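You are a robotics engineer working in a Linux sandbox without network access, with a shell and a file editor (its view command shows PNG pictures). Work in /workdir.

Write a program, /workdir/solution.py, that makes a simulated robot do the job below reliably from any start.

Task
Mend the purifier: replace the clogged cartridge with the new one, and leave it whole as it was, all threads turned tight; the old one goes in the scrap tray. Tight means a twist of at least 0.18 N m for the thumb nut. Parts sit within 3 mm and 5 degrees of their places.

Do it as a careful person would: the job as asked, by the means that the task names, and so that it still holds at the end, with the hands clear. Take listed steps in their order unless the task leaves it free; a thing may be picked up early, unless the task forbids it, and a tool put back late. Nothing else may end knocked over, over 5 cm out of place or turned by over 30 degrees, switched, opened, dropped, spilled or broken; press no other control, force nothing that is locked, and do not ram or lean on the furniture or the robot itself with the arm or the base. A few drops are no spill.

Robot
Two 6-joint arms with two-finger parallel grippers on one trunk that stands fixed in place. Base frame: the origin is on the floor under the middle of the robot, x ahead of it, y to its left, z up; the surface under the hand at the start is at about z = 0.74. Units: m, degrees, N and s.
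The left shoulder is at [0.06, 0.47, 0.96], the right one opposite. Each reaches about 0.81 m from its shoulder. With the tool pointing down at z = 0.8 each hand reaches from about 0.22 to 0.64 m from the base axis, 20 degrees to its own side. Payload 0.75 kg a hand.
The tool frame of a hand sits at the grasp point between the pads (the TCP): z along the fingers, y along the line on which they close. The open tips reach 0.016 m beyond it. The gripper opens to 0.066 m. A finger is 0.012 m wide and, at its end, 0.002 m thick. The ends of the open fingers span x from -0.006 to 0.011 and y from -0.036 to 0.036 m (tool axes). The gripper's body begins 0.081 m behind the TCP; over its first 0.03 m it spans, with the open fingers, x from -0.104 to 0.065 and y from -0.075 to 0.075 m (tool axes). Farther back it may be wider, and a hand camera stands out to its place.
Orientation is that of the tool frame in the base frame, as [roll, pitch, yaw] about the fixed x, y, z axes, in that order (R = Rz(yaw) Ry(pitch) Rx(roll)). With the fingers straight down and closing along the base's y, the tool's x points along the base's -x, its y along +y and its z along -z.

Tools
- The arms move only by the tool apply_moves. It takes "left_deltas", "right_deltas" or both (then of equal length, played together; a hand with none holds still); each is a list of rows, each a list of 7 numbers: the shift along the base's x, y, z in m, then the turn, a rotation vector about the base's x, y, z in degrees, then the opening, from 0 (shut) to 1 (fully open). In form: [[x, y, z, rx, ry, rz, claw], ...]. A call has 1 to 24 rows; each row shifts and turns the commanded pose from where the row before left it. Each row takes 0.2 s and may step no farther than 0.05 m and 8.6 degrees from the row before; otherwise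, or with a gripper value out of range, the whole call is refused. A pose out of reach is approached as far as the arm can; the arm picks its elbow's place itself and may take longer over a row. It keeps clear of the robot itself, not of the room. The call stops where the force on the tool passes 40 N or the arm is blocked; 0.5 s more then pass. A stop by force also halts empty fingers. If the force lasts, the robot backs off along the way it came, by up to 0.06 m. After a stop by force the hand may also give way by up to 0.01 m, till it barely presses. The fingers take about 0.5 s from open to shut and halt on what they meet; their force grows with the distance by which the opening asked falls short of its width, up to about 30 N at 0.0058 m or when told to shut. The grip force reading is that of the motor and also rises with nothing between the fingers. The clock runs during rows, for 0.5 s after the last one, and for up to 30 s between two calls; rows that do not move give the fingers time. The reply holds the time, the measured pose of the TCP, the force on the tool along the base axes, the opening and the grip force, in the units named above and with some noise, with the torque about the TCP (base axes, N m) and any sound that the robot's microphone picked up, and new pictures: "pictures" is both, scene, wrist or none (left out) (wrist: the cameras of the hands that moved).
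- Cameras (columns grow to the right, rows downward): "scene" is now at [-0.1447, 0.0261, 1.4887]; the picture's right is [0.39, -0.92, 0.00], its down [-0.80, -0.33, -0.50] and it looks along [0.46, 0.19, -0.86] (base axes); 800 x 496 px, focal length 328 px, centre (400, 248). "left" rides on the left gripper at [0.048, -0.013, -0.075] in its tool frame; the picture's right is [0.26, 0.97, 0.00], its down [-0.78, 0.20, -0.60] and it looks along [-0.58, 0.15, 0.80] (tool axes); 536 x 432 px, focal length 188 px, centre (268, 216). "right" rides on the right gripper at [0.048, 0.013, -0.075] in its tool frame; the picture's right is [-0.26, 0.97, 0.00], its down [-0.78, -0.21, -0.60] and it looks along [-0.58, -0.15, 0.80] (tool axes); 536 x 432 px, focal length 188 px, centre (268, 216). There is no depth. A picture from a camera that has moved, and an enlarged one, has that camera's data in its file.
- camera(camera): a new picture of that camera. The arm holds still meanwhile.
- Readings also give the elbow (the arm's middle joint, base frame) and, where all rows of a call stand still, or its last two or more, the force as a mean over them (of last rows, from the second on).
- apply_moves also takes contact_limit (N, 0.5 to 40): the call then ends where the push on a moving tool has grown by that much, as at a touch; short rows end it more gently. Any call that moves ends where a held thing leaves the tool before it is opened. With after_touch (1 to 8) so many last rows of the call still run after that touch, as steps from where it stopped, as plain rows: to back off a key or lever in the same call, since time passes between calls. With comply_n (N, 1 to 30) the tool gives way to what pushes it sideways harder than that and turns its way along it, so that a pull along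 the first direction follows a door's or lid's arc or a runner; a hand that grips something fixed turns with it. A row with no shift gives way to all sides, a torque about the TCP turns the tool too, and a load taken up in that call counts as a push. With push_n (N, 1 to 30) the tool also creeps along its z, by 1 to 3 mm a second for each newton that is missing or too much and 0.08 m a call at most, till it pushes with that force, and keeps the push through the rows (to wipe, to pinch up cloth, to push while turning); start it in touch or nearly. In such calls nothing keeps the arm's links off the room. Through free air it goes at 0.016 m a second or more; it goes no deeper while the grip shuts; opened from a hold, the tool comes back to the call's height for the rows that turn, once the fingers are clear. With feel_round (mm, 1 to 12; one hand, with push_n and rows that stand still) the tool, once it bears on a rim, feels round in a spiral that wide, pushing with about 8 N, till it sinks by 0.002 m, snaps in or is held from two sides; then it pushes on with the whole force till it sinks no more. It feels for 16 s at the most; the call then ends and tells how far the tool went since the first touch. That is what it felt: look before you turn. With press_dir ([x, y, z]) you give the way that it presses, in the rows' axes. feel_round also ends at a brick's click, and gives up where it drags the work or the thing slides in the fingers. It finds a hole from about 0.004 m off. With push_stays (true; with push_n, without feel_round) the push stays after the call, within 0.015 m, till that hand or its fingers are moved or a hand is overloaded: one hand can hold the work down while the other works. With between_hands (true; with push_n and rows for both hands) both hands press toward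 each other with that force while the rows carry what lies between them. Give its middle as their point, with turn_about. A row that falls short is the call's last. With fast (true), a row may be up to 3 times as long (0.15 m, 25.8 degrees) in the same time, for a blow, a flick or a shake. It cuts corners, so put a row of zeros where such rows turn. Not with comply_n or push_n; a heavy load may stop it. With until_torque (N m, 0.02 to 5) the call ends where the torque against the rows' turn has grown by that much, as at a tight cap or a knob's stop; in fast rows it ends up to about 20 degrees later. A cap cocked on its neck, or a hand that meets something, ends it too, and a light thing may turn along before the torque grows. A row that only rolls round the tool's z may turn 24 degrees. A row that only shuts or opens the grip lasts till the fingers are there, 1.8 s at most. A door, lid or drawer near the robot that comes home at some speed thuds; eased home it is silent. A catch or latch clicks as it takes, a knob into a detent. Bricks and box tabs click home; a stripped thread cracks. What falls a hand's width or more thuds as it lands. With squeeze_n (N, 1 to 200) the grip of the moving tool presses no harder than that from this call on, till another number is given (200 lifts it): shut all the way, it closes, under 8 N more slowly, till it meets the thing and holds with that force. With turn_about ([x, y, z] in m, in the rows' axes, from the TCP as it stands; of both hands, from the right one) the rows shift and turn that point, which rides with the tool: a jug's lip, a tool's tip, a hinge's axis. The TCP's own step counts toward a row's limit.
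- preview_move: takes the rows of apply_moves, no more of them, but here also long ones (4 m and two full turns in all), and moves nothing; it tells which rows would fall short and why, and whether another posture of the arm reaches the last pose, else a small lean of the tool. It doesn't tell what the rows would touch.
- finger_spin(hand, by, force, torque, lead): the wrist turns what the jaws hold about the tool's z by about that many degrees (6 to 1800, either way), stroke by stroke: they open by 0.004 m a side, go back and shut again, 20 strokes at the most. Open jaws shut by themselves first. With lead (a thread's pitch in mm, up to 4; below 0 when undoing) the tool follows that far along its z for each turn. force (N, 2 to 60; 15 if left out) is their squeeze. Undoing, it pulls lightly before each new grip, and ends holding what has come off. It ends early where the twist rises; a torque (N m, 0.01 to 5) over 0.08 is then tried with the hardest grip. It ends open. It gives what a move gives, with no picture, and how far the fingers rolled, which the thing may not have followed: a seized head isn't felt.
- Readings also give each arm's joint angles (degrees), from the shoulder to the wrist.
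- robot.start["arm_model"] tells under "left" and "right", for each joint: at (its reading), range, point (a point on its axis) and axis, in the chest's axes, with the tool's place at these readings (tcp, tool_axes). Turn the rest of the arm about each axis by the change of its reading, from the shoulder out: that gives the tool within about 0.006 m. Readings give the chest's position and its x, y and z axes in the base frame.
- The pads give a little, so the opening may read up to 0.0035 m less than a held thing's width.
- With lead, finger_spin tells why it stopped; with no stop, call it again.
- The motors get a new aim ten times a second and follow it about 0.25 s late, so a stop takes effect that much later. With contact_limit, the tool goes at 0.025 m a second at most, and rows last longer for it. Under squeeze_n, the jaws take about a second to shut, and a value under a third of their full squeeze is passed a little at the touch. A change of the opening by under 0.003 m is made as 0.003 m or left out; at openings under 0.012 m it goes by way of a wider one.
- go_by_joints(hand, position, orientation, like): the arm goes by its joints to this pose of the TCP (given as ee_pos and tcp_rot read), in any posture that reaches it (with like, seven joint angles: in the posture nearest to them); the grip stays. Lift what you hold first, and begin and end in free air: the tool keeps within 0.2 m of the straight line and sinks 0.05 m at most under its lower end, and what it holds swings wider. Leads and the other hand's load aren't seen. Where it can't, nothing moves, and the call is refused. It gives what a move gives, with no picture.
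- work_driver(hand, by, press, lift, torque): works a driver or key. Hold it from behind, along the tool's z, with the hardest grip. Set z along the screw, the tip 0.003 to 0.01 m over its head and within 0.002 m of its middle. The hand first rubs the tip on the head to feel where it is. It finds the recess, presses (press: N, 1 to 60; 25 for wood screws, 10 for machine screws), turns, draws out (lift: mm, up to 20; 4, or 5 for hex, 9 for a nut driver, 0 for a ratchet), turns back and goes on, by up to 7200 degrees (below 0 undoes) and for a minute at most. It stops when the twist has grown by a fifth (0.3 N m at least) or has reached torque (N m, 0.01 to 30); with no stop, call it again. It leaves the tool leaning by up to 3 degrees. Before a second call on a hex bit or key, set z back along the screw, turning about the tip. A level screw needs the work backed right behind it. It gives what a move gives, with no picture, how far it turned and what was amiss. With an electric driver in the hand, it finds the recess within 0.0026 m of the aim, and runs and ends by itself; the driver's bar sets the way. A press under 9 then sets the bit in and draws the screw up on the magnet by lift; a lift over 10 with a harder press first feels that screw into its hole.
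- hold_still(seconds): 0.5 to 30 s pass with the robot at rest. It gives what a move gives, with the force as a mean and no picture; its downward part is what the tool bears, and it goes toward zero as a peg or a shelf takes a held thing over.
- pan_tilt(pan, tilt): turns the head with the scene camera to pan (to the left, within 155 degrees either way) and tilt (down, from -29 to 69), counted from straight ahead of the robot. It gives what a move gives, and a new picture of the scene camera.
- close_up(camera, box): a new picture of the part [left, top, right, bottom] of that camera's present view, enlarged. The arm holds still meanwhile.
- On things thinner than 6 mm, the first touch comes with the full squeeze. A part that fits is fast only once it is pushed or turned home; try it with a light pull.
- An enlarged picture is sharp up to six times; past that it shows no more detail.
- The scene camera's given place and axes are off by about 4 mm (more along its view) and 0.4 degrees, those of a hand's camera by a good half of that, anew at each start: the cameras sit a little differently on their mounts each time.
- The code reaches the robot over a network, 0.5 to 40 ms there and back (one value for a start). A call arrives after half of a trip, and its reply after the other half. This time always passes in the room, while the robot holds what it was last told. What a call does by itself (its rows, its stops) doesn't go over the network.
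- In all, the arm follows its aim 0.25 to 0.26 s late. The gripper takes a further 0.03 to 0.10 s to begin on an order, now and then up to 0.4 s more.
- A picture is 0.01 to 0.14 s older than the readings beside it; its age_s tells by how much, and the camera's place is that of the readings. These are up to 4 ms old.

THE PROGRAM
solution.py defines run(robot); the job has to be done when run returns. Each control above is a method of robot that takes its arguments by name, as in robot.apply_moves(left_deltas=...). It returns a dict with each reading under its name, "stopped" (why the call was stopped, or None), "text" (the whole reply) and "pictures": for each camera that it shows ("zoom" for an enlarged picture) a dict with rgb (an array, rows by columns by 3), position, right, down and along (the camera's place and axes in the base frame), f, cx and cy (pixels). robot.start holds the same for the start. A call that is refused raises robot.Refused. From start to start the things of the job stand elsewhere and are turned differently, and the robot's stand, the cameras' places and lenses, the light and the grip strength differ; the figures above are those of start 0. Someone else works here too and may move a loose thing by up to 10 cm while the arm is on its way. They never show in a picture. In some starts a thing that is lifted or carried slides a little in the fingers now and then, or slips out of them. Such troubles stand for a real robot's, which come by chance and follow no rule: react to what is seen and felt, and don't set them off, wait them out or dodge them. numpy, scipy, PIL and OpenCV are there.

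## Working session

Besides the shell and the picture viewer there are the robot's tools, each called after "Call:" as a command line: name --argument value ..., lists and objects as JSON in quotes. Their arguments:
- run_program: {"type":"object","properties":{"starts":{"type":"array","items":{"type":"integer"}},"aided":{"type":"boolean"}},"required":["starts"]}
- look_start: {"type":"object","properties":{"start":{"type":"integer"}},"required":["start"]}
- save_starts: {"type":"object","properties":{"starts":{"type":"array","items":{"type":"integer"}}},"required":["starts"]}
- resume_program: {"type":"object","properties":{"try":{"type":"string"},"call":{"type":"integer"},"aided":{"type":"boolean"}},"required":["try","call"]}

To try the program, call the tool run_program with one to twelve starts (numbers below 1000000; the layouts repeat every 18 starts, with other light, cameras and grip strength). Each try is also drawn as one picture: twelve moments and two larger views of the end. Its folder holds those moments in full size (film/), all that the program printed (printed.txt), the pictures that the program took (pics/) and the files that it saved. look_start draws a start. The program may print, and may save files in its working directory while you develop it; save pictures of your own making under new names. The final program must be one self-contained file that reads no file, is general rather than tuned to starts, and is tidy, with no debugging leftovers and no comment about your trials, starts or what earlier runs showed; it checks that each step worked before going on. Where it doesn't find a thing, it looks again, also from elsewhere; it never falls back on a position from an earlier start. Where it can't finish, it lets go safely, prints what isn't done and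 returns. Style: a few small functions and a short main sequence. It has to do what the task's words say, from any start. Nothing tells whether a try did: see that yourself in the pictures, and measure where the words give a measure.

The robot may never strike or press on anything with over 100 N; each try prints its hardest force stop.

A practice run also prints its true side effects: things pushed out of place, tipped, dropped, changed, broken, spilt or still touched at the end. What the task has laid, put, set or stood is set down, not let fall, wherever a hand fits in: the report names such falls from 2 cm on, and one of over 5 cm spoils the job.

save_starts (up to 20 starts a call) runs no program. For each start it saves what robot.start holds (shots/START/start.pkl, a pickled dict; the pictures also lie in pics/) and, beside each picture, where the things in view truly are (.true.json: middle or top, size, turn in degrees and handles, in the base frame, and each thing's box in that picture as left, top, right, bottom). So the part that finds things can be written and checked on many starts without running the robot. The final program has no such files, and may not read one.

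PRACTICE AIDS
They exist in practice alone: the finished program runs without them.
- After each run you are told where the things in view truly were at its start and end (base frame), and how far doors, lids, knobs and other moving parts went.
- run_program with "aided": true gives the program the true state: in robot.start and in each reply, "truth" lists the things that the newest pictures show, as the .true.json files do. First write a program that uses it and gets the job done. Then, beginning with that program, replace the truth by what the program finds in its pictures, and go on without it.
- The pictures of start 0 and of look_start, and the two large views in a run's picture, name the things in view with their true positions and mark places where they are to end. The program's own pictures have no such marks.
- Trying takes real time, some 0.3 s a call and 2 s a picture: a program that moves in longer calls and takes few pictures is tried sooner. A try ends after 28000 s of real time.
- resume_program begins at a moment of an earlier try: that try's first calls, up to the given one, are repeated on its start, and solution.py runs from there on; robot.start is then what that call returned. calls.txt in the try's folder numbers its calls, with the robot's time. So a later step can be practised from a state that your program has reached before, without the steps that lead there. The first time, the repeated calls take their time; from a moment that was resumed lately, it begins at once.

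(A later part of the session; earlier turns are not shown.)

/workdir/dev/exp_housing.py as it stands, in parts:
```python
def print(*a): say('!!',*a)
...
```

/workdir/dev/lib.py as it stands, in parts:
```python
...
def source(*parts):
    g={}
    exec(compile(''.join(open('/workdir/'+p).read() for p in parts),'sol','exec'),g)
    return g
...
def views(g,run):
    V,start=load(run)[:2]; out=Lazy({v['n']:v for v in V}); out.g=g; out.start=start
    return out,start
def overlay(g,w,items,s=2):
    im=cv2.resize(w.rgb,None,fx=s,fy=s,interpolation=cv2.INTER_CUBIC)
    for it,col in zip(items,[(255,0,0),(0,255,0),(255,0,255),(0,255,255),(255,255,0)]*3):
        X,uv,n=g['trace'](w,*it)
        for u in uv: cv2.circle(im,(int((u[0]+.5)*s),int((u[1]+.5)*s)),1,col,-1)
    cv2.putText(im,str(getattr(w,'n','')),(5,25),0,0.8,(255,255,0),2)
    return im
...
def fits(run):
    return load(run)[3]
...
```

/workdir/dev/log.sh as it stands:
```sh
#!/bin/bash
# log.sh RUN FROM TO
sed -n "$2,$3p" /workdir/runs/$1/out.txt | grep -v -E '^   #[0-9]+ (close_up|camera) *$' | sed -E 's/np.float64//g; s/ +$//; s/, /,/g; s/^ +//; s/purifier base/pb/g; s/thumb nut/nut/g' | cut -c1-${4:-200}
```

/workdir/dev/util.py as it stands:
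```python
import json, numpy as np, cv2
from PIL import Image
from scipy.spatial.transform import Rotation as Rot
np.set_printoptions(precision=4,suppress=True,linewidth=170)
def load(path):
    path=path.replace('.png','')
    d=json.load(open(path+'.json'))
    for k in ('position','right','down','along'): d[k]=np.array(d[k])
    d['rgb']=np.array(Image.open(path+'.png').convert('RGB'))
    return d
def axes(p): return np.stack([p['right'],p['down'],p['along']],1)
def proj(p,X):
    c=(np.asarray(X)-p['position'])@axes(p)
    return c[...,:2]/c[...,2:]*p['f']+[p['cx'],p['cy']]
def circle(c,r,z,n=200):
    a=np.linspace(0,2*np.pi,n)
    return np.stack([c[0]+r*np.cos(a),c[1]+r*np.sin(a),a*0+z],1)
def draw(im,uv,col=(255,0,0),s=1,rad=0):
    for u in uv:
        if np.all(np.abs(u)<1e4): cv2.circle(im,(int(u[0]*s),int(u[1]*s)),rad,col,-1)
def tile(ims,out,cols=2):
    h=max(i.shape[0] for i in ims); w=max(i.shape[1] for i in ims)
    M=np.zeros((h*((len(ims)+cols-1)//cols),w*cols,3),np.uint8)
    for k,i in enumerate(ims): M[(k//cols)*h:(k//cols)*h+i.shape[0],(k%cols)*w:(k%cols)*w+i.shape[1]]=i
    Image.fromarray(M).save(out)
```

```bash
cd /workdir && grep -n "slipped" runs/028_start172/out.txt | head; grep -n "slipped" runs/028_start172/out.txt | head -1 | cut -d: -f1 | while read n; do sed -n "$((n-25)),$((n+30))p" runs/028_start172/out.txt | cut -c1-230; done
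```

```text
260:!! Mishap: the thumb nut slipped out of the fingers
   #143 t=208.1 l p=[477.2, 129.9, 159.3] F=[-1.6, 1.2, 2.9] Mz=0.0 j4=60.0 j7=157.5 w=0.0263     
   #144 t=209.5 l p=[476.2, 129.2, 159.1] F=[-2.5, 0.6, 0.8] Mz=0.03 j4=60.0 j7=157.5 w=0.0432 {'squeeze_n': 200}    
> grip_nut  
   #145 t=212.8 l p=[474.6, 129.6, 157.5] F=[-2.6, 1.4, -0.4] Mz=0.02 j4=60.2 j7=-157.7 w=0.0432     
   #146 close_up 
      fit@146 q=0.76 moved=[0.2, 0.1, -0.1] at=[478.0, 128.3, 0.4] axis=[-1.3, -1.5, 1000.0]
   #147 close_up 
      fit@147 q=0.60 moved=[-1.0, 0.9, -0.5] at=[476.8, 129.0, 137.3] axis=[-0.2, -0.2, 1000.0]
   #148 t=214.1 l p=[474.5, 129.8, 158.8] F=[-4.3, 3.0, -0.3] Mz=-0.01 j4=59.9 j7=-158.2 w=0.0432     
   #149 t=215.0 l p=[475.6, 128.9, 160.5] F=[-4.7, 3.2, -1.0] Mz=-0.04 j4=59.6 j7=-158.2 w=0.0432     
   #150 t=216.0 l p=[476.2, 129.6, 160.5] F=[-2.0, 2.8, 2.9] Mz=0.01 j4=59.6 j7=-158.2 w=0.0268 {'squeeze_n': 200}    
   #151 t=216.9 l p=[476.3, 129.6, 160.4] F=[-3.2, 1.9, 11.1] Mz=0.0 j4=59.8 j7=-158.1 w=0.0268     
< grip_nut ([0.6, 0.6, 0.3], 5.2, [('purifier base', [0.474, 0.122, 0.811], -113.0, 0), ('thumb nut', [0.477, 0.129, 0.886], -20.0, 0)])
   #152 t=220.3 l p=[477.2, 130.1, 160.2] F=[-2.8, 1.9, 11.6] Mz=-0.03 j4=60.3 j7=157.2 w=0.027     
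> comes_away left
   #153 t=221.2 l p=[477.0, 130.1, 160.4] F=[4.5, -4.4, -0.7] Mz=0.0 j4=60.3 j7=157.3 w=0.027     
   #154 t=222.2 l p=[476.9, 130.1, 160.6] F=[2.6, -3.1, -1.5] Mz=-0.02 j4=60.3 j7=157.3 w=0.027     
   #155 t=223.2 l p=[477.0, 130.3, 160.6] F=[2.6, -2.5, -2.3] Mz=0.01 j4=60.3 j7=157.3 w=0.027     
   #156 t=224.1 l p=[476.7, 130.6, 161.5] F=[1.9, -2.3, -2.2] Mz=0.0 j4=60.3 j7=157.3 w=0.027     
   #157 t=225.1 l p=[476.6, 130.2, 163.1] F=[1.2, -0.2, -2.4] Mz=-0.01 j4=60.0 j7=157.3 w=0.027     
   #158 t=226.0 l p=[477.0, 130.4, 164.8] F=[0.1, -0.5, -4.2] Mz=0.0 j4=59.7 j7=157.3 w=0.027     
   #159 t=227.0 l p=[477.0, 130.3, 166.8] F=[2.8, -3.3, -2.5] Mz=0.01 j4=59.6 j7=157.3 w=0.027     
< comes_away True
> set_down  left 
   #160 t=228.2 l p=[476.5, 130.5, 184.5] F=[1.0, -0.8, -1.2] Mz=-0.01 j4=57.4 j7=157.3 w=0.0  stopped in row 4 (left hand): the held thing left the tool; the commanded pose is now the measured one   
!! Mishap: the thumb nut slipped out of the fingers
> back_off  left
   #161 t=229.2 l p=[476.5, 130.4, 183.5] F=[3.2, -2.8, 1.1] Mz=0.03 j4=57.6 j7=157.3 w=0.0     
   #162 t=230.5 l p=[476.3, 130.6, 183.3] F=[-2.0, 2.5, -0.6] Mz=0.01 j4=57.6 j7=157.3 w=0.0427 {'squeeze_n': 200}    
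   #163 t=232.7 l p=[476.1, 131.2, 226.3] F=[-3.9, 2.9, -1.8] Mz=-0.03 j4=49.7 j7=157.3 w=0.0427     
> back_off  right
> find  thumb nut
   #164 t=233.5 l p=[476.1, 131.2, 226.4] F=[0.2, 0.1, 0.3] Mz=-0.01 j4=49.7 j7=157.3 w=0.0427 {'position': [0.4762173732595055, 0.13018115596199156, 0.9772591985546024], 'like': [39.4, 38.7, 0.0, 49.7, -0.5, 91.0, 157.3], 'orient
   #165 t=238.9 l p=[457.7, 145.0, 302.2] F=[-1.7, 2.0, -1.0] Mz=0.01 j4=40.2 j7=8.0 w=0.0427     
   #166 t=240.3 l p=[456.6, 145.9, 308.6] F=[-6.7, 4.9, -3.2] Mz=0.03 j4=38.9 j7=1.7 w=0.0427     
   #167 camera 
   #168 close_up 
   #169 close_up 
   #170 close_up 
   #171 close_up 
      fit@168 q=0.34 moved=[15.2, 7.3, -4.0] at=[500.2, 12.3, 2.0] axis=[0.1, -0.1, 1000.0]
      fit@169 q=0.20 moved=[0.1, 0.2, 0.8] at=[485.1, -34.8, 6.8] axis=[0.2, 0.0, 1000.0]
      fit@170 q=0.22 moved=[-7.5, 6.5, 1.2] at=[642.5, 6.5, 7.2] axis=[-0.0, 0.0, 1000.0]
      fit@171 q=0.39 moved=[-9.2, 13.5, -0.3] at=[545.8, 28.5, 5.7] axis=[0.0, -0.0, 1000.0]
      fit@171 q=0.51 moved=[-10.9, 1.4, 0.2] at=[536.6, 16.4, 13.7] axis=[987.6, -156.9, -0.1]
      fit@171 q=0.52 moved=[-10.1, 1.7, -0.3] at=[538.4, 12.9, 13.2] axis=[969.5, 244.9, 0.1]
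      fit@171 q=0.30 moved=[0.4, 1.2, -0.3] at=[551.6, 9.7, 13.2] axis=[595.9, 803.0, -0.3]
      fit@171 q=0.47 moved=[-13.2, 4.6, 2.0] at=[541.8, 12.1, 15.5] axis=[-135.7, 990.8, 0.1]
      fit@171 q=0.54 moved=[-13.9, 9.1, -1.0] at=[544.9, 17.6, 12.5] axis=[-456.4, 889.8, 0.1]
      fit@171 q=0.53 moved=[-11.5, -0.8, 0.8] at=[550.0, 10.4, 14.3] axis=[-732.7, 680.5, 0.1]
      fit@171 q=0.43 moved=[-9.4, 3.4, 0.0] at=[553.1, 18.4, 13.5] axis=[-956.5, 291.8, 0.3]
      fit@171 q=0.41 moved=[-9.7, 4.0, -1.0] at=[551.8, 22.8, 12.5] axis=[-929.3, -369.2, 0.1]
      fit@171 q=0.32 moved=[0.4, 1.4, -1.4] at=[559.1, 22.9, 12.1] axis=[-440.2, -897.9, 0.0]
      fit@171 q=0.52 moved=[-19.0, 4.9, 2.2] at=[536.0, 27.4, 15.7] axis=[297.5, -954.7, -0.1]
      fit@171 q=0.53 moved=[-11.4, 6.2, -0.5] at=[539.9, 27.7, 13.0] axis=[283.2, -959.1, -0.1]
      fit@171 q=0.47 moved=[-1.6, 3.8, -0.0] at=[546.9, 22.6, 13.5] axis=[726.5, -687.2, 0.1]
```

View /workdir/runs/028_start172/film.png

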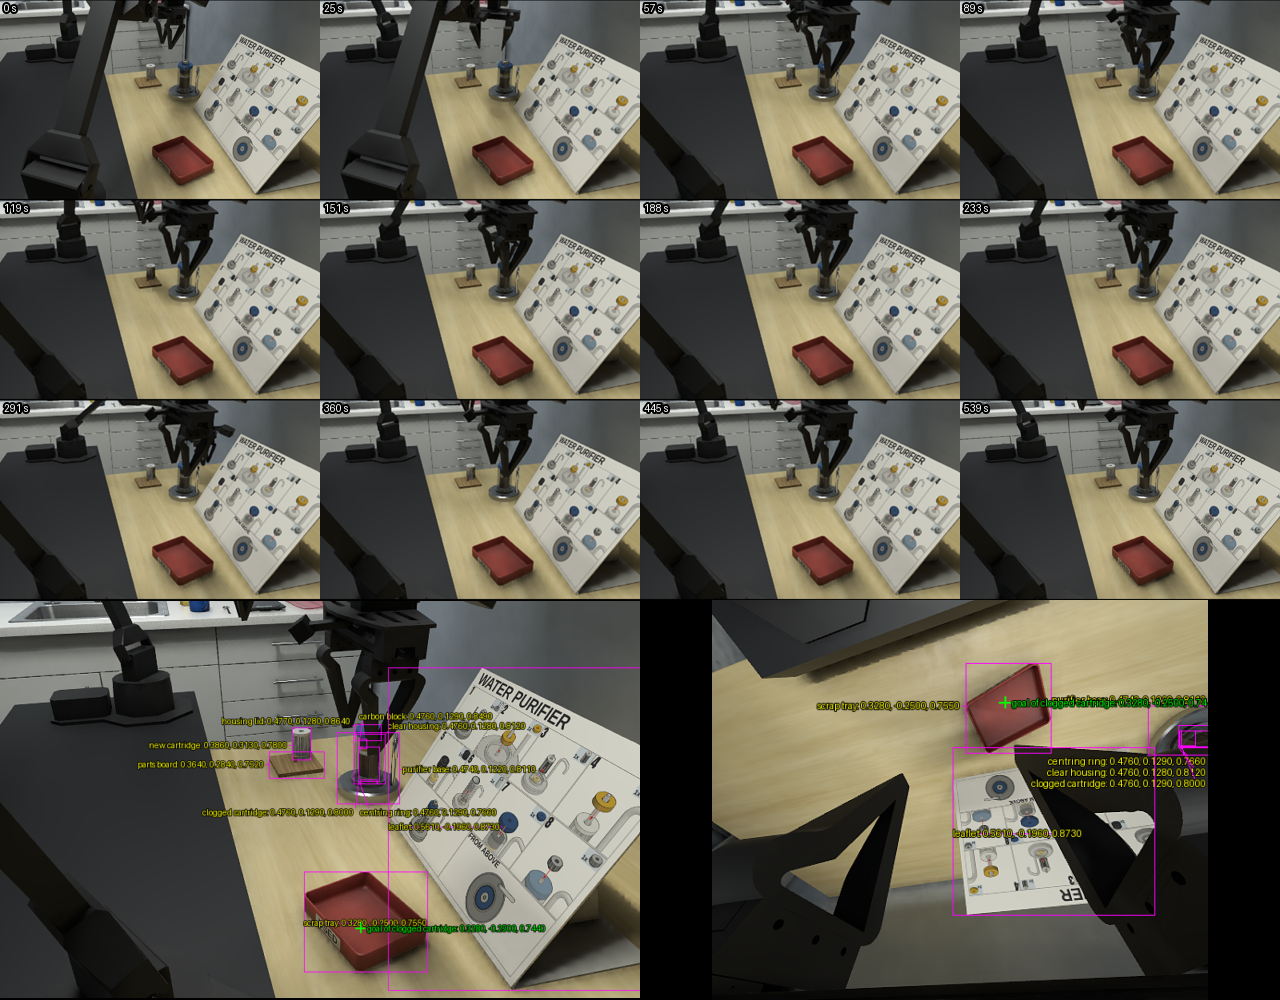

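```bash
cd /workdir/runs/028_start172 && ls . film && tail -5 calls.txt | cut -c1-200 && tail -30 printed.txt | cut -c1-400; ls pics | tail -5
```

```text
.:
calls.txt
film
film.png
out.txt
pics
printed.txt
solution.py
views.pkl

film:
00_0s.png
01_25s.png
02_57s.png
03_89s.png
04_119s.png
05_151s.png
06_188s.png
07_233s.png
08_291s.png
09_360s.png
10_445s.png
11_539s.png
481 531.3 s close_up
482 533.5 s apply_moves
483 534.9 s apply_moves
484 535.7 s go_by_joints
485 539.1 s apply_moves
513_zoom.png
516_zoom.json
516_zoom.png
524_zoom.json
524_zoom.png
```

View /workdir/runs/028_start172/film/11_539s.png

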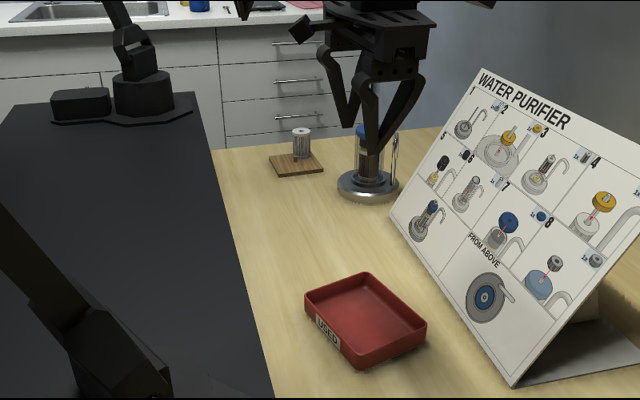

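```bash
cd /workdir/runs/028_start172 && cat printed.txt | cut -c1-300 | head; ls -la . ; cd ..; for r in 027_start172 027_start201; do ls $r/film; done
```

```text
total 159480
drwxr-xr-x   4 agent agent      4096 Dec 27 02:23 .
drwxr-xr-x 189 agent agent      4096 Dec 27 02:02 ..
-rw-r--r--   1 agent agent     10780 Jan  1  1970 calls.txt
drwxr-xr-x   2 agent agent      4096 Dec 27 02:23 film
-rw-r--r--   1 agent agent   1381086 Jan  1  1970 film.png
-rw-r--r--   1 agent agent    119814 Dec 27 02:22 out.txt
drwxr-xr-x   2 agent agent     20480 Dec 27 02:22 pics
-rw-r--r--   1 agent agent         0 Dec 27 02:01 printed.txt
-rw-r--r--   1 agent agent     74824 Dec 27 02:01 solution.py
-rw-r--r--   1 agent agent 161672227 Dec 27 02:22 views.pkl
00_0s.png
01_42s.png
02_71s.png
03_115s.png
04_163s.png
05_208s.png
06_291s.png
07_362s.png
08_497s.png
09_682s.png
10_760s.png
11_872s.png
00_0s.png
01_39s.png
02_69s.png
03_113s.png
04_163s.png
05_231s.png
06_287s.png
07_398s.png
08_548s.png
09_711s.png
10_794s.png
11_894s.png
```

```bash
cd /workdir/dev && cat > t1.py <<'EOF'
from lib import *
g=source('part1.py','part2.py','part3.py')
ims=[]
for run,ns in (('027_start200',[255,274,280]),('028_start111',[210,226]),('028_start152',[437]),('028_start200',[302])):
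    V,start=views(g,run)
    for n in ns:
        w=V[n]; ims.append(overlay(g,w,[],1))
        print(run,n,w.rgb.shape,[(t['name'],t['centre'],t['tilt']) for t in w.truth if 'housing' in t['name']], w.width)
tile(ims,'/workdir/dev/o.png',3)
EOF
python t1.py; grep -h -o "thud.\{0,60\}" ../runs/02[78]*/out.txt | head; grep -n "thud" ../runs/028_start{111,152,200}/out.txt ../runs/027_start200/out.txt | cut -c1-300
```

```text
027_start200 255 (432, 536, 3) [('clear housing', [0.374, -0.027, 0.812], 0), ('housing lid', [0.318, -0.148, 0.862], 13)] 0.0568
027_start200 274 (432, 536, 3) [('clear housing', [0.374, -0.027, 0.812], 0), ('housing lid', [0.304, -0.138, 0.748], 0)] 0.066
027_start200 280 (432, 536, 3) [('clear housing', [0.374, -0.027, 0.812], 0), ('housing lid', [0.304, -0.138, 0.748], 0)] 0.066
028_start111 210 (432, 536, 3) [('clear housing', [0.331, 0.035, 0.812], 0), ('housing lid', [0.256, 0.153, 0.855], 0)] 0.056
028_start111 226 (432, 536, 3) [('clear housing', [0.331, 0.035, 0.812], 0), ('housing lid', [0.257, 0.149, 0.748], 0)] 0.066
028_start152 437 (432, 536, 3) [('clear housing', [0.286, 0.093, 0.79], 0), ('housing lid', [0.288, 0.09, 0.873], 6)] 0.0533
028_start200 302 (432, 536, 3) [('clear housing', [0.318, -0.147, 0.79], 0), ('housing lid', [0.32, -0.147, 0.853], 1)] 0.0559
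thud')] 
thud')] 
../runs/028_start152/out.txt:619:   #435 t=613.5 l p=[301.6, 89.2, 258.5] F=[3.5, -5.5, 1.2] Mz=0.01 j4=77.0 j7=-0.7 w=0.0533    [('heard', 'thud')] 
```

View /workdir/dev/o.png

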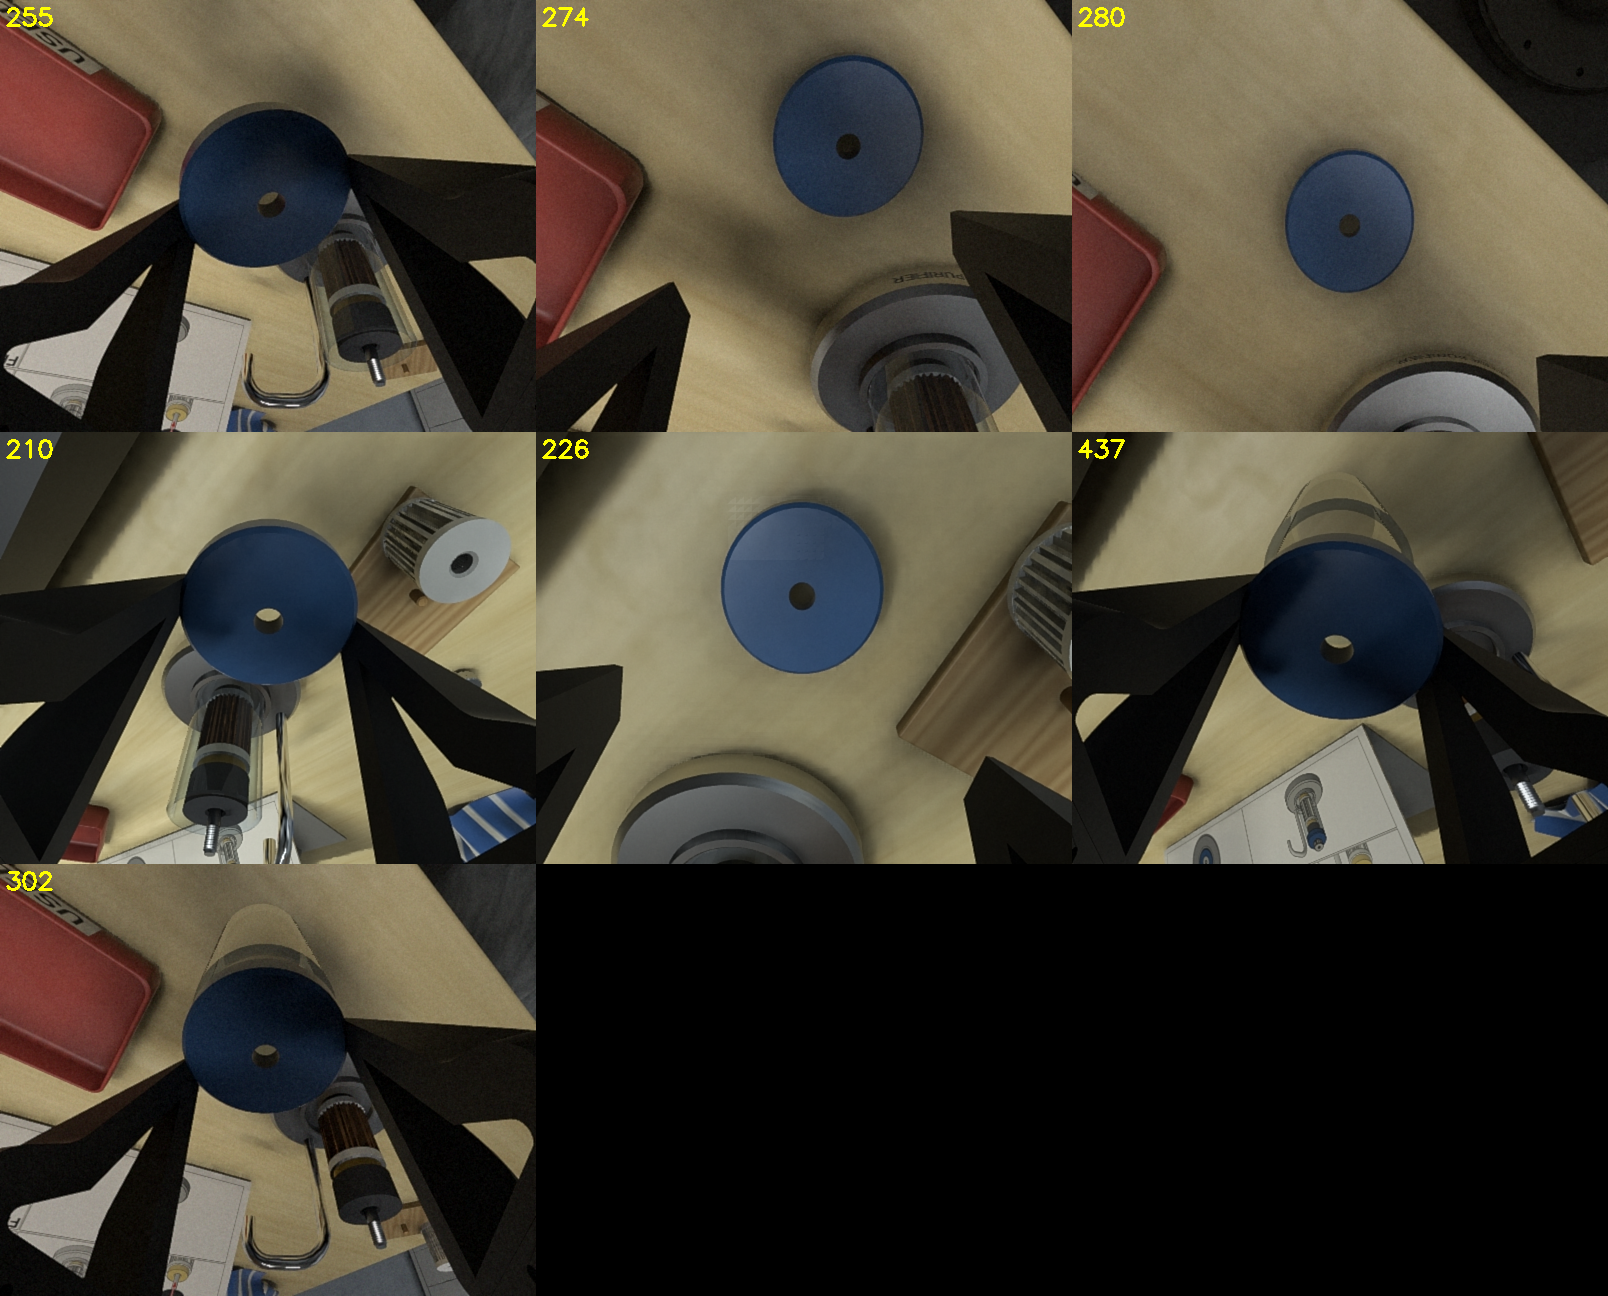

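```bash
cd /workdir/dev && cat > t2.py <<'EOF'
from lib import *
import glob,os,time
g=source('part1.py','part2.py','part3.py')
S=g['Shape']
LID=S([(26,0,6),(29,6,14.5),(27.5,14,16)],[(29,6),(29,14.5),(27.5,16),(4.75,16)],[(29,6,14.5)])
H=g['HOUSING']
runs=sys.argv[1:]
for run in runs:
    try: V,start=views(g,run)
    except Exception as e: print(run,e); continue
    seen=set()
    for f in fits(run):
        if len(f['shape'][1])==5 and np.allclose(f['shape'][1],H.rims) and f['args'][:2]==(0.006,0.004) and f['n'] not in seen:
            seen.add(f['n'])
            w=V[f['n']]; p,R=w.tcp,w.tool
            t0=time.time()
            q,foot,ax=g['fit'](w,LID,f['p']+f['R'][:,2]*0.094+0.012*R[:,2],f['R'],0.01,0.016,0.15)
            T={t['name']:t for t in w.truth}
            gap=(T['housing lid']['centre'][2]-T['clear housing']['centre'][2]) if 'housing lid' in T and 'clear housing' in T else np.nan
            print(run,f['n'],'qH=%.2f qL=%.2f'%(f['out'][0],q),'edge z=%.1f'%(1000*(foot+ax[:,2]*0.006-p)@R[:,2]),'H edge z=%.1f'%(1000*(f['out'][1]+f['out'][2][:,2]*0.1-p)@R[:,2]),'tilt %.1f'%np.degrees(np.arccos(ax[2,2])),'gap %.3f'%gap,'w',w.width,'%.1fs'%(time.time()-t0),flush=True)
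EOF
python t2.py 027_start200 028_start111 028_start152 028_start200 027_start204 > t2a.txt & python t2.py 027_start152 027_start167 027_start172 027_start174 027_start179 027_start191 027_start201 027_start202 027_start203 027_start205 028_start204 028_start148 > t2b.txt; wait; cat t2a.txt t2b.txt
```

```text
027_start200 255 qH=0.34 qL=0.78 edge z=14.7 H edge z=-9.2 tilt 12.4 gap 0.050 w 0.0568 1.1s
028_start111 210 qH=0.24 qL=0.78 edge z=18.4 H edge z=-5.6 tilt 0.7 gap 0.043 w 0.056 1.1s
028_start152 217 qH=0.78 qL=0.80 edge z=-5.2 H edge z=-5.1 tilt 0.8 gap 0.052 w 0.0562 1.0s
028_start152 254 qH=0.77 qL=0.78 edge z=-5.4 H edge z=-5.3 tilt 0.6 gap 0.052 w 0.0562 1.2s
028_start152 291 qH=0.77 qL=0.79 edge z=-6.6 H edge z=-6.5 tilt 0.3 gap 0.052 w 0.0562 1.2s
028_start152 328 qH=0.75 qL=0.76 edge z=-2.0 H edge z=-1.9 tilt 0.5 gap 0.052 w 0.0562 1.1s
028_start152 366 qH=0.76 qL=0.77 edge z=-6.9 H edge z=-6.8 tilt 0.9 gap 0.052 w 0.0562 1.0s
028_start152 401 qH=0.76 qL=0.76 edge z=-6.8 H edge z=-6.7 tilt 0.5 gap 0.052 w 0.0562 1.0s
028_start152 437 qH=0.46 qL=0.84 edge z=3.5 H edge z=-0.6 tilt 6.6 gap 0.083 w 0.0533 1.0s
028_start200 227 qH=0.75 qL=0.81 edge z=-6.0 H edge z=-5.9 tilt 0.9 gap 0.052 w 0.0568 1.1s
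028_start200 264 qH=0.77 qL=0.79 edge z=-5.8 H edge z=-5.7 tilt 0.6 gap 0.052 w 0.0563 1.0s
028_start200 302 qH=0.41 qL=0.78 edge z=21.8 H edge z=-8.5 tilt 1.1 gap 0.063 w 0.0559 1.0s
027_start204 281 qH=0.80 qL=0.82 edge z=1.2 H edge z=1.5 tilt 1.2 gap 0.052 w 0.0562 0.9s
027_start204 598 qH=0.78 qL=0.82 edge z=-6.4 H edge z=-6.3 tilt 0.3 gap 0.052 w 0.0563 0.9s
027_start152 269 qH=0.76 qL=0.77 edge z=-5.9 H edge z=-5.7 tilt 0.3 gap 0.052 w 0.0562 1.1s
027_start152 606 qH=0.77 qL=0.78 edge z=-6.8 H edge z=-6.6 tilt 0.8 gap 0.052 w 0.0562 1.1s
027_start167 199 qH=0.78 qL=0.79 edge z=-6.9 H edge z=-6.9 tilt 0.1 gap 0.052 w 0.0571 1.1s
027_start167 516 qH=0.84 qL=0.84 edge z=-6.9 H edge z=-6.9 tilt 0.4 gap 0.052 w 0.0571 1.2s
027_start172 191 qH=0.80 qL=0.83 edge z=-6.1 H edge z=-6.0 tilt 0.6 gap 0.052 w 0.0567 1.0s
027_start172 518 qH=0.80 qL=0.81 edge z=-6.6 H edge z=-6.5 tilt 0.2 gap 0.052 w 0.0565 0.9s
027_start174 201 qH=0.78 qL=0.82 edge z=-7.1 H edge z=-7.1 tilt 0.4 gap 0.052 w 0.0561 1.1s
027_start174 544 qH=0.81 qL=0.85 edge z=-6.8 H edge z=-6.7 tilt 0.3 gap 0.052 w 0.0561 1.0s
027_start179 202 qH=0.72 qL=0.73 edge z=-7.0 H edge z=-7.1 tilt 0.4 gap 0.052 w 0.0563 1.0s
027_start179 532 qH=0.74 qL=0.76 edge z=-6.8 H edge z=-6.7 tilt 0.2 gap 0.052 w 0.0563 1.1s
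027_start191 199 qH=0.71 qL=0.72 edge z=-6.0 H edge z=-6.1 tilt 1.3 gap 0.052 w 0.0568 1.0s
027_start191 547 qH=0.76 qL=0.79 edge z=-6.3 H edge z=-6.3 tilt 0.5 gap 0.052 w 0.0568 1.0s
027_start201 201 qH=0.82 qL=0.83 edge z=-7.0 H edge z=-7.0 tilt 0.7 gap 0.052 w 0.0561 0.9s
027_start201 538 qH=0.84 qL=0.83 edge z=-7.0 H edge z=-7.0 tilt 0.6 gap 0.052 w 0.0561 1.0s
027_start202 283 qH=0.75 qL=0.80 edge z=-6.9 H edge z=-6.7 tilt 0.8 gap 0.052 w 0.057 1.0s
027_start202 694 qH=0.77 qL=0.85 edge z=-7.7 H edge z=-7.6 tilt 0.9 gap 0.052 w 0.057 1.0s
027_start203 205 qH=0.71 qL=0.71 edge z=-7.2 H edge z=-7.1 tilt 0.4 gap 0.052 w 0.057 1.1s
027_start203 543 qH=0.74 qL=0.77 edge z=-5.8 H edge z=-5.8 tilt 0.4 gap 0.052 w 0.057 1.1s
027_start205 222 qH=0.67 qL=0.69 edge z=-6.2 H edge z=-6.1 tilt 0.8 gap 0.052 w 0.057 1.0s
027_start205 567 qH=0.73 qL=0.74 edge z=-5.9 H edge z=-5.8 tilt 1.0 gap 0.052 w 0.057 1.0s
028_start204 212 qH=0.83 qL=0.85 edge z=-7.4 H edge z=-7.2 tilt 0.8 gap 0.052 w 0.0563 1.0s
028_start204 249 qH=0.85 qL=0.86 edge z=-6.2 H edge z=-6.1 tilt 0.4 gap 0.052 w 0.0563 1.0s
028_start204 287 qH=0.84 qL=0.85 edge z=-4.2 H edge z=-4.0 tilt 2.5 gap 0.052 w 0.0562 1.0s
028_start204 324 qH=0.50 qL=0.78 edge z=-3.2 H edge z=-6.5 tilt 6.2 gap 0.052 w 0.0562 1.0s
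028_start204 357 qH=0.84 qL=0.86 edge z=-5.5 H edge z=-5.3 tilt 2.2 gap 0.052 w 0.0562 1.0s
028_start204 392 qH=0.80 qL=0.86 edge z=-5.7 H edge z=-5.5 tilt 0.8 gap 0.052 w 0.0562 0.9s
028_start204 428 qH=0.81 qL=0.84 edge z=-6.4 H edge z=-6.1 tilt 0.2 gap 0.052 w 0.0562 1.1s
028_start204 452 qH=0.82 qL=0.83 edge z=-6.3 H edge z=-6.0 tilt 0.7 gap 0.052 w 0.0563 1.1s
028_start148 214 qH=0.84 qL=0.89 edge z=-6.1 H edge z=-6.0 tilt 0.2 gap 0.052 w 0.0568 1.1s
028_start148 253 qH=0.74 qL=0.88 edge z=-6.4 H edge z=-6.2 tilt 0.4 gap 0.052 w 0.0566 1.1s
028_start148 292 qH=0.84 qL=0.89 edge z=-6.5 H edge z=-6.4 tilt 0.6 gap 0.052 w 0.0566 1.0s
028_start148 332 qH=0.81 qL=0.88 edge z=-5.9 H edge z=-5.9 tilt 0.6 gap 0.052 w 0.0566 0.9s
028_start148 367 qH=0.82 qL=0.88 edge z=-5.8 H edge z=-5.8 tilt 0.5 gap 0.052 w 0.0566 0.9s
028_start148 403 qH=0.81 qL=0.87 edge z=-5.1 H edge z=-5.1 tilt 0.4 gap 0.052 w 0.0566 0.9s
028_start148 438 qH=0.83 qL=0.88 edge z=-5.6 H edge z=-5.6 tilt 0.4 gap 0.052 w 0.0566 1.0s
028_start148 467 qH=0.84 qL=0.89 edge z=-5.6 H edge z=-5.7 tilt 0.3 gap 0.052 w 0.0566 0.9s
```

```bash
cd /workdir && n=$(grep -n "#437 " runs/028_start152/out.txt | cut -d: -f1); dev/log.sh 028_start152 $((n-8)) $((n+50)) 170; echo ------; n=$(grep -n "#302 " runs/028_start200/out.txt | cut -d: -f1); dev/log.sh 028_start200 $((n-8)) $((n+50)) 170
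```

```text
#430 t=602.3 l p=[302.0,87.8,134.1] F=[-0.2,-0.5,1.5] Mz=0.04 j4=90.9 j7=-0.6 w=0.0562
#431 t=604.2 l p=[302.1,86.3,258.1] F=[1.2,-0.8,-3.1] Mz=-0.02 j4=76.2 j7=-1.0 w=0.0562
#432 t=604.9 l p=[302.3,86.4,259.0] F=[0.7,-0.1,-0.5] Mz=-0.05 j4=76.1 j7=-1.0 w=0.0562 {'position': [0.2975362799217505,0.09665153679845265,1.0053715704616115],'like': [
#433 t=608.9 l p=[433.4,97.4,259.5] F=[-2.0,1.5,-1.7] Mz=0.0 j4=45.1 j7=73.9 w=0.0562
> set_down  left
#434 t=609.6 l p=[433.4,97.3,259.5] F=[-4.5,4.1,-3.5] Mz=0.02 j4=45.0 j7=73.9 w=0.0562 {'position': [0.4256757156678262,0.10551126890457291,1.0079423464044392],'like': [4
#435 t=613.5 l p=[301.6,89.2,258.5] F=[3.5,-5.5,1.2] Mz=0.01 j4=77.0 j7=-0.7 w=0.0533    [('heard','thud')]
#436 t=615.5 l p=[303.0,87.1,134.4] F=[0.8,-0.3,1.5] Mz=0.01 j4=90.7 j7=-0.3 w=0.0533
< see_held ('housing with its lid',[4.8,-0.5,99.4],[21.5,16.4,-999.6],'q',[(0.46),(0.52)])
#438 t=619.2 l p=[304.1,82.2,117.3] F=[-2.9,4.4,13.0] Mz=-0.01 j4=90.0 j7=0.0 w=0.0533     cpu=2.2
#439 t=620.2 l p=[303.1,83.2,116.9] F=[-2.5,5.0,10.8] Mz=-0.02 j4=89.7 j7=0.0 w=0.0533
#440 t=621.1 l p=[303.2,83.1,116.9] F=[-1.7,3.7,10.1] Mz=-0.04 j4=89.7 j7=0.0 w=0.0533
#441 t=622.0 l p=[303.2,83.2,116.9] F=[-0.3,2.6,11.8] Mz=0.01 j4=89.7 j7=0.0 w=0.0533
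> lower left
< lower (17.7,[300.0,90.0,0.0],[4.8,-0.5,99.4])
#442 t=622.9 l p=[303.0,83.1,116.8] F=[-0.8,2.3,6.1] Mz=-0.01 j4=89.7 j7=0.0 w=0.0533
#443 t=623.8 l p=[302.9,83.0,116.9] F=[-1.0,0.3,1.4] Mz=0.0 j4=89.7 j7=0.0 w=0.0659 {'squeeze_n': 200}
#444 t=625.6 l p=[303.2,82.2,161.3] F=[0.9,-0.6,-2.1] Mz=-0.03 j4=85.8 j7=-0.3 w=0.0659
fit@445 q=0.44 moved=[-0.2,2.2,-2.2] at=[300.2,91.5,15.5] axis=[-1.5,-1.3,1000.0]
> pick  left housing with its lid
#446 t=626.4 l p=[303.3,82.1,161.6] F=[0.8,0.4,-2.5] Mz=0.0 j4=85.8 j7=-0.3 w=0.0659 {'squeeze_n': 200}
#447 t=627.9 l p=[301.0,87.4,208.0] F=[0.4,-1.4,-3.0] Mz=-0.01 j4=84.1 j7=-0.7 w=0.0659
fit@448 q=0.50 moved=[-0.3,-0.4,0.6] at=[299.8,91.1,16.1] axis=[-1.2,-3.0,1000.0]
#449 t=629.6 l p=[301.2,87.7,143.5] F=[-0.7,-0.7,1.8] Mz=-0.03 j4=90.5 j7=-0.5 w=0.0659
fit@450 q=0.34 moved=[0.5,0.0,-2.1] at=[300.3,91.1,14.0] axis=[-0.9,-1.5,1000.0]
> back_off  left
#451 t=631.8 l p=[300.5,88.6,192.6] F=[0.2,-0.8,-2.3] Mz=0.03 j4=85.9 j7=-0.5 w=0.0659
#452 t=632.5 l p=[300.6,88.5,192.9] F=[0.2,-0.5,-0.9] Mz=0.0 j4=85.9 j7=-0.6 w=0.0659 {'position': [0.29637424092757825,0.09787249093746964,0.9398375322258818],'like': [5
#453 t=634.5 l p=[289.5,106.8,310.7] F=[1.9,-2.1,-0.4] Mz=0.01 j4=73.9 j7=-0.7 w=0.0659
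#457 t=635.2 l p=[289.8,106.3,310.9] F=[1.4,-2.0,0.2] Mz=0.0 j4=73.9 j7=-0.7 w=0.0659 {'position': [0.2849020907342216,0.11799809364482042,1.0575569289040057],'like': [58
#458 t=638.4 l p=[309.7,99.6,320.4] F=[-3.4,4.0,-2.0] Mz=0.01 j4=66.2 j7=55.3 w=0.0659
#462 t=639.1 l p=[309.7,99.6,320.3] F=[0.5,-0.3,-0.4] Mz=0.0 j4=66.2 j7=55.3 w=0.0659 {'position': [0.30432494963192636,0.1105718032371886,1.0675357733850073],'like': [57
#463 t=641.1 l p=[359.8,219.9,323.1] F=[3.0,-3.0,1.5] Mz=0.0 j4=90.7 j7=43.8 w=0.0659
#467 t=641.8 l p=[359.9,220.0,323.1] F=[2.0,-2.7,0.7] Mz=-0.02 j4=90.7 j7=43.9 w=0.0659 {'position': [0.3533150990129536,0.22997985592606845,1.069012205102077],'like': [4
#468 t=643.8 l p=[329.5,339.8,324.6] F=[2.8,-1.4,0.1] Mz=-0.01 j4=102.7 j7=25.3 w=0.0659
#472 t=644.5 l p=[329.1,339.9,324.8] F=[2.6,-1.6,1.2] Mz=0.02 j4=102.7 j7=25.3 w=0.0659 {'position': [0.3205083797244819,0.34894670883449047,1.0693067443261954],'like': [
#473 t=647.6 l p=[276.5,110.4,200.3] F=[-1.5,3.6,-0.1] Mz=0.02 j4=93.8 j7=-0.9 w=0.0659
#476 t=649.0 l p=[276.8,109.9,190.6] F=[-0.1,-0.3,0.9] Mz=0.0 j4=94.7 j7=-0.9 w=0.0659
#479 t=650.4 l p=[277.8,104.7,226.5] F=[0.7,-0.8,-1.7] Mz=-0.01 j4=89.2 j7=-0.3 w=0.0659
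------
#295 t=391.6 r p=[322.5,-146.2,133.6] F=[0.5,1.3,1.5] Mz=0.01 j4=105.9 j7=-0.8 w=0.0559
#296 t=393.6 r p=[320.8,-148.4,258.1] F=[2.0,0.8,-2.2] Mz=0.02 j4=92.9 j7=-0.6 w=0.0559
#297 t=394.3 r p=[321.2,-148.6,258.2] F=[0.5,0.9,-1.1] Mz=0.0 j4=92.9 j7=-0.5 w=0.0559 {'position': [0.31851221660017626,-0.14872372181556529,1.0061804931648115],'like': 
#298 t=396.8 r p=[379.2,-25.4,259.2] F=[-4.2,-7.4,-3.4] Mz=0.01 j4=42.6 j7=44.9 w=0.0559
> set_down  right
#299 t=397.6 r p=[379.1,-24.9,260.4] F=[1.3,3.3,1.0] Mz=0.0 j4=42.3 j7=44.9 w=0.0559 {'position': [0.3784654970141989,-0.027783105010105308,1.0088542149064008],'like': [5
#300 t=400.1 r p=[321.5,-146.0,258.8] F=[3.1,4.4,0.4] Mz=0.04 j4=92.5 j7=-0.8 w=0.0559
#301 t=402.0 r p=[323.4,-146.0,133.4] F=[1.5,-0.1,1.3] Mz=0.04 j4=105.8 j7=-1.3 w=0.0559
< see_held ('housing with its lid',[13.8,-0.3,92.4],[-110.2,3.1,-993.9],'q',[(0.41),(0.45)])
#303 t=405.8 r p=[329.3,-139.1,123.1] F=[-1.6,-1.9,28.6] Mz=0.0 j4=106.8 j7=-0.8 w=0.0559     cpu=2.2
#304 t=406.7 r p=[323.3,-145.7,120.2] F=[4.1,4.5,20.6] Mz=-0.01 j4=107.2 j7=-0.6 w=0.0559
#305 t=407.6 r p=[322.9,-146.0,120.1] F=[1.4,1.8,20.7] Mz=0.04 j4=107.2 j7=-0.6 w=0.0559
#306 t=408.6 r p=[323.0,-146.0,120.1] F=[1.4,1.0,20.4] Mz=0.0 j4=107.2 j7=-0.5 w=0.0559
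> lower right
< lower (26.7,[320.0,-150.0,0.0],[13.8,-0.3,92.4])
#307 t=409.5 r p=[322.8,-145.8,120.1] F=[0.5,2.3,5.1] Mz=0.04 j4=107.2 j7=-0.5 w=0.0559
#308 t=410.6 r p=[322.6,-145.8,120.4] F=[-1.4,-0.7,-0.2] Mz=0.02 j4=107.2 j7=-0.7 w=0.0659 {'squeeze_n': 200}
#309 t=412.7 r p=[322.3,-146.7,163.9] F=[0.1,0.9,-3.0] Mz=-0.02 j4=104.1 j7=-0.6 w=0.0659
fit@310 q=0.35 moved=[-0.1,0.7,-2.6] at=[321.3,-147.9,24.1] axis=[-0.0,-0.3,1000.0]
> back_off  right
#311 t=415.0 r p=[322.5,-147.4,213.6] F=[0.6,-0.3,-2.8] Mz=-0.01 j4=99.3 j7=-0.5 w=0.0659
#312 t=415.7 r p=[322.6,-147.8,214.1] F=[0.0,0.9,0.1] Mz=0.04 j4=99.2 j7=-0.5 w=0.0659 {'position': [0.32122197532863206,-0.14748212190291438,0.9616654271136462],'like': 
#313 t=417.4 r p=[307.6,-164.3,314.7] F=[-1.5,-0.2,-2.0] Mz=-0.02 j4=83.3 j7=-0.9 w=0.0659
#317 t=418.2 r p=[307.9,-164.4,314.8] F=[1.5,1.8,0.8] Mz=0.0 j4=83.3 j7=-0.9 w=0.0659 {'position': [0.3039951614425072,-0.16510554486624118,1.0625734399376683],'like': [4
#318 t=421.1 r p=[310.8,-101.0,318.2] F=[-3.2,-5.0,-2.3] Mz=0.04 j4=66.7 j7=54.9 w=0.0659
#322 t=421.9 r p=[311.1,-100.9,319.1] F=[0.9,3.1,1.3] Mz=-0.03 j4=66.5 j7=54.9 w=0.0659 {'position': [0.30803047214532153,-0.1028380566742523,1.0669679103148035],'like': 
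#323 t=423.8 r p=[359.4,-220.7,321.5] F=[4.1,3.2,2.0] Mz=-0.01 j4=90.9 j7=43.5 w=0.0659
#327 t=424.5 r p=[359.4,-220.8,321.5] F=[1.9,1.3,0.5] Mz=0.02 j4=90.9 j7=43.5 w=0.0659 {'position': [0.35534321452972684,-0.22154922369166657,1.0678411320211214],'like': 
#328 t=426.4 r p=[331.5,-338.9,324.4] F=[3.5,2.6,-0.3] Mz=-0.04 j4=102.2 j7=25.1 w=0.0659
#332 t=427.2 r p=[331.5,-339.3,324.4] F=[2.3,0.1,-0.3] Mz=0.03 j4=102.2 j7=25.1 w=0.0659 {'position': [0.3269854815224845,-0.33655295615699937,1.0706889294754425],'like':
#333 t=430.1 r p=[305.4,-163.8,199.3] F=[-2.7,-3.9,-0.2] Mz=-0.06 j4=100.7 j7=-1.0 w=0.0659
#336 t=431.4 r p=[307.0,-161.4,191.4] F=[1.3,0.9,1.2] Mz=0.01 j4=101.0 j7=-0.8 w=0.0659
#339 t=432.8 r p=[305.3,-162.4,209.5] F=[-0.1,-0.2,-2.8] Mz=0.0 j4=99.2 j7=-0.7 w=0.0659
#342 t=434.1 r p=[306.7,-160.6,191.1] F=[1.0,0.3,1.6] Mz=0.04 j4=100.9 j7=-0.9 w=0.0659
> back_off  left
> back_off  right
#345 t=436.3 r p=[306.8,-160.7,240.1] F=[1.1,0.7,-2.7] Mz=0.0 j4=94.8 j7=-0.6 w=0.0659
```

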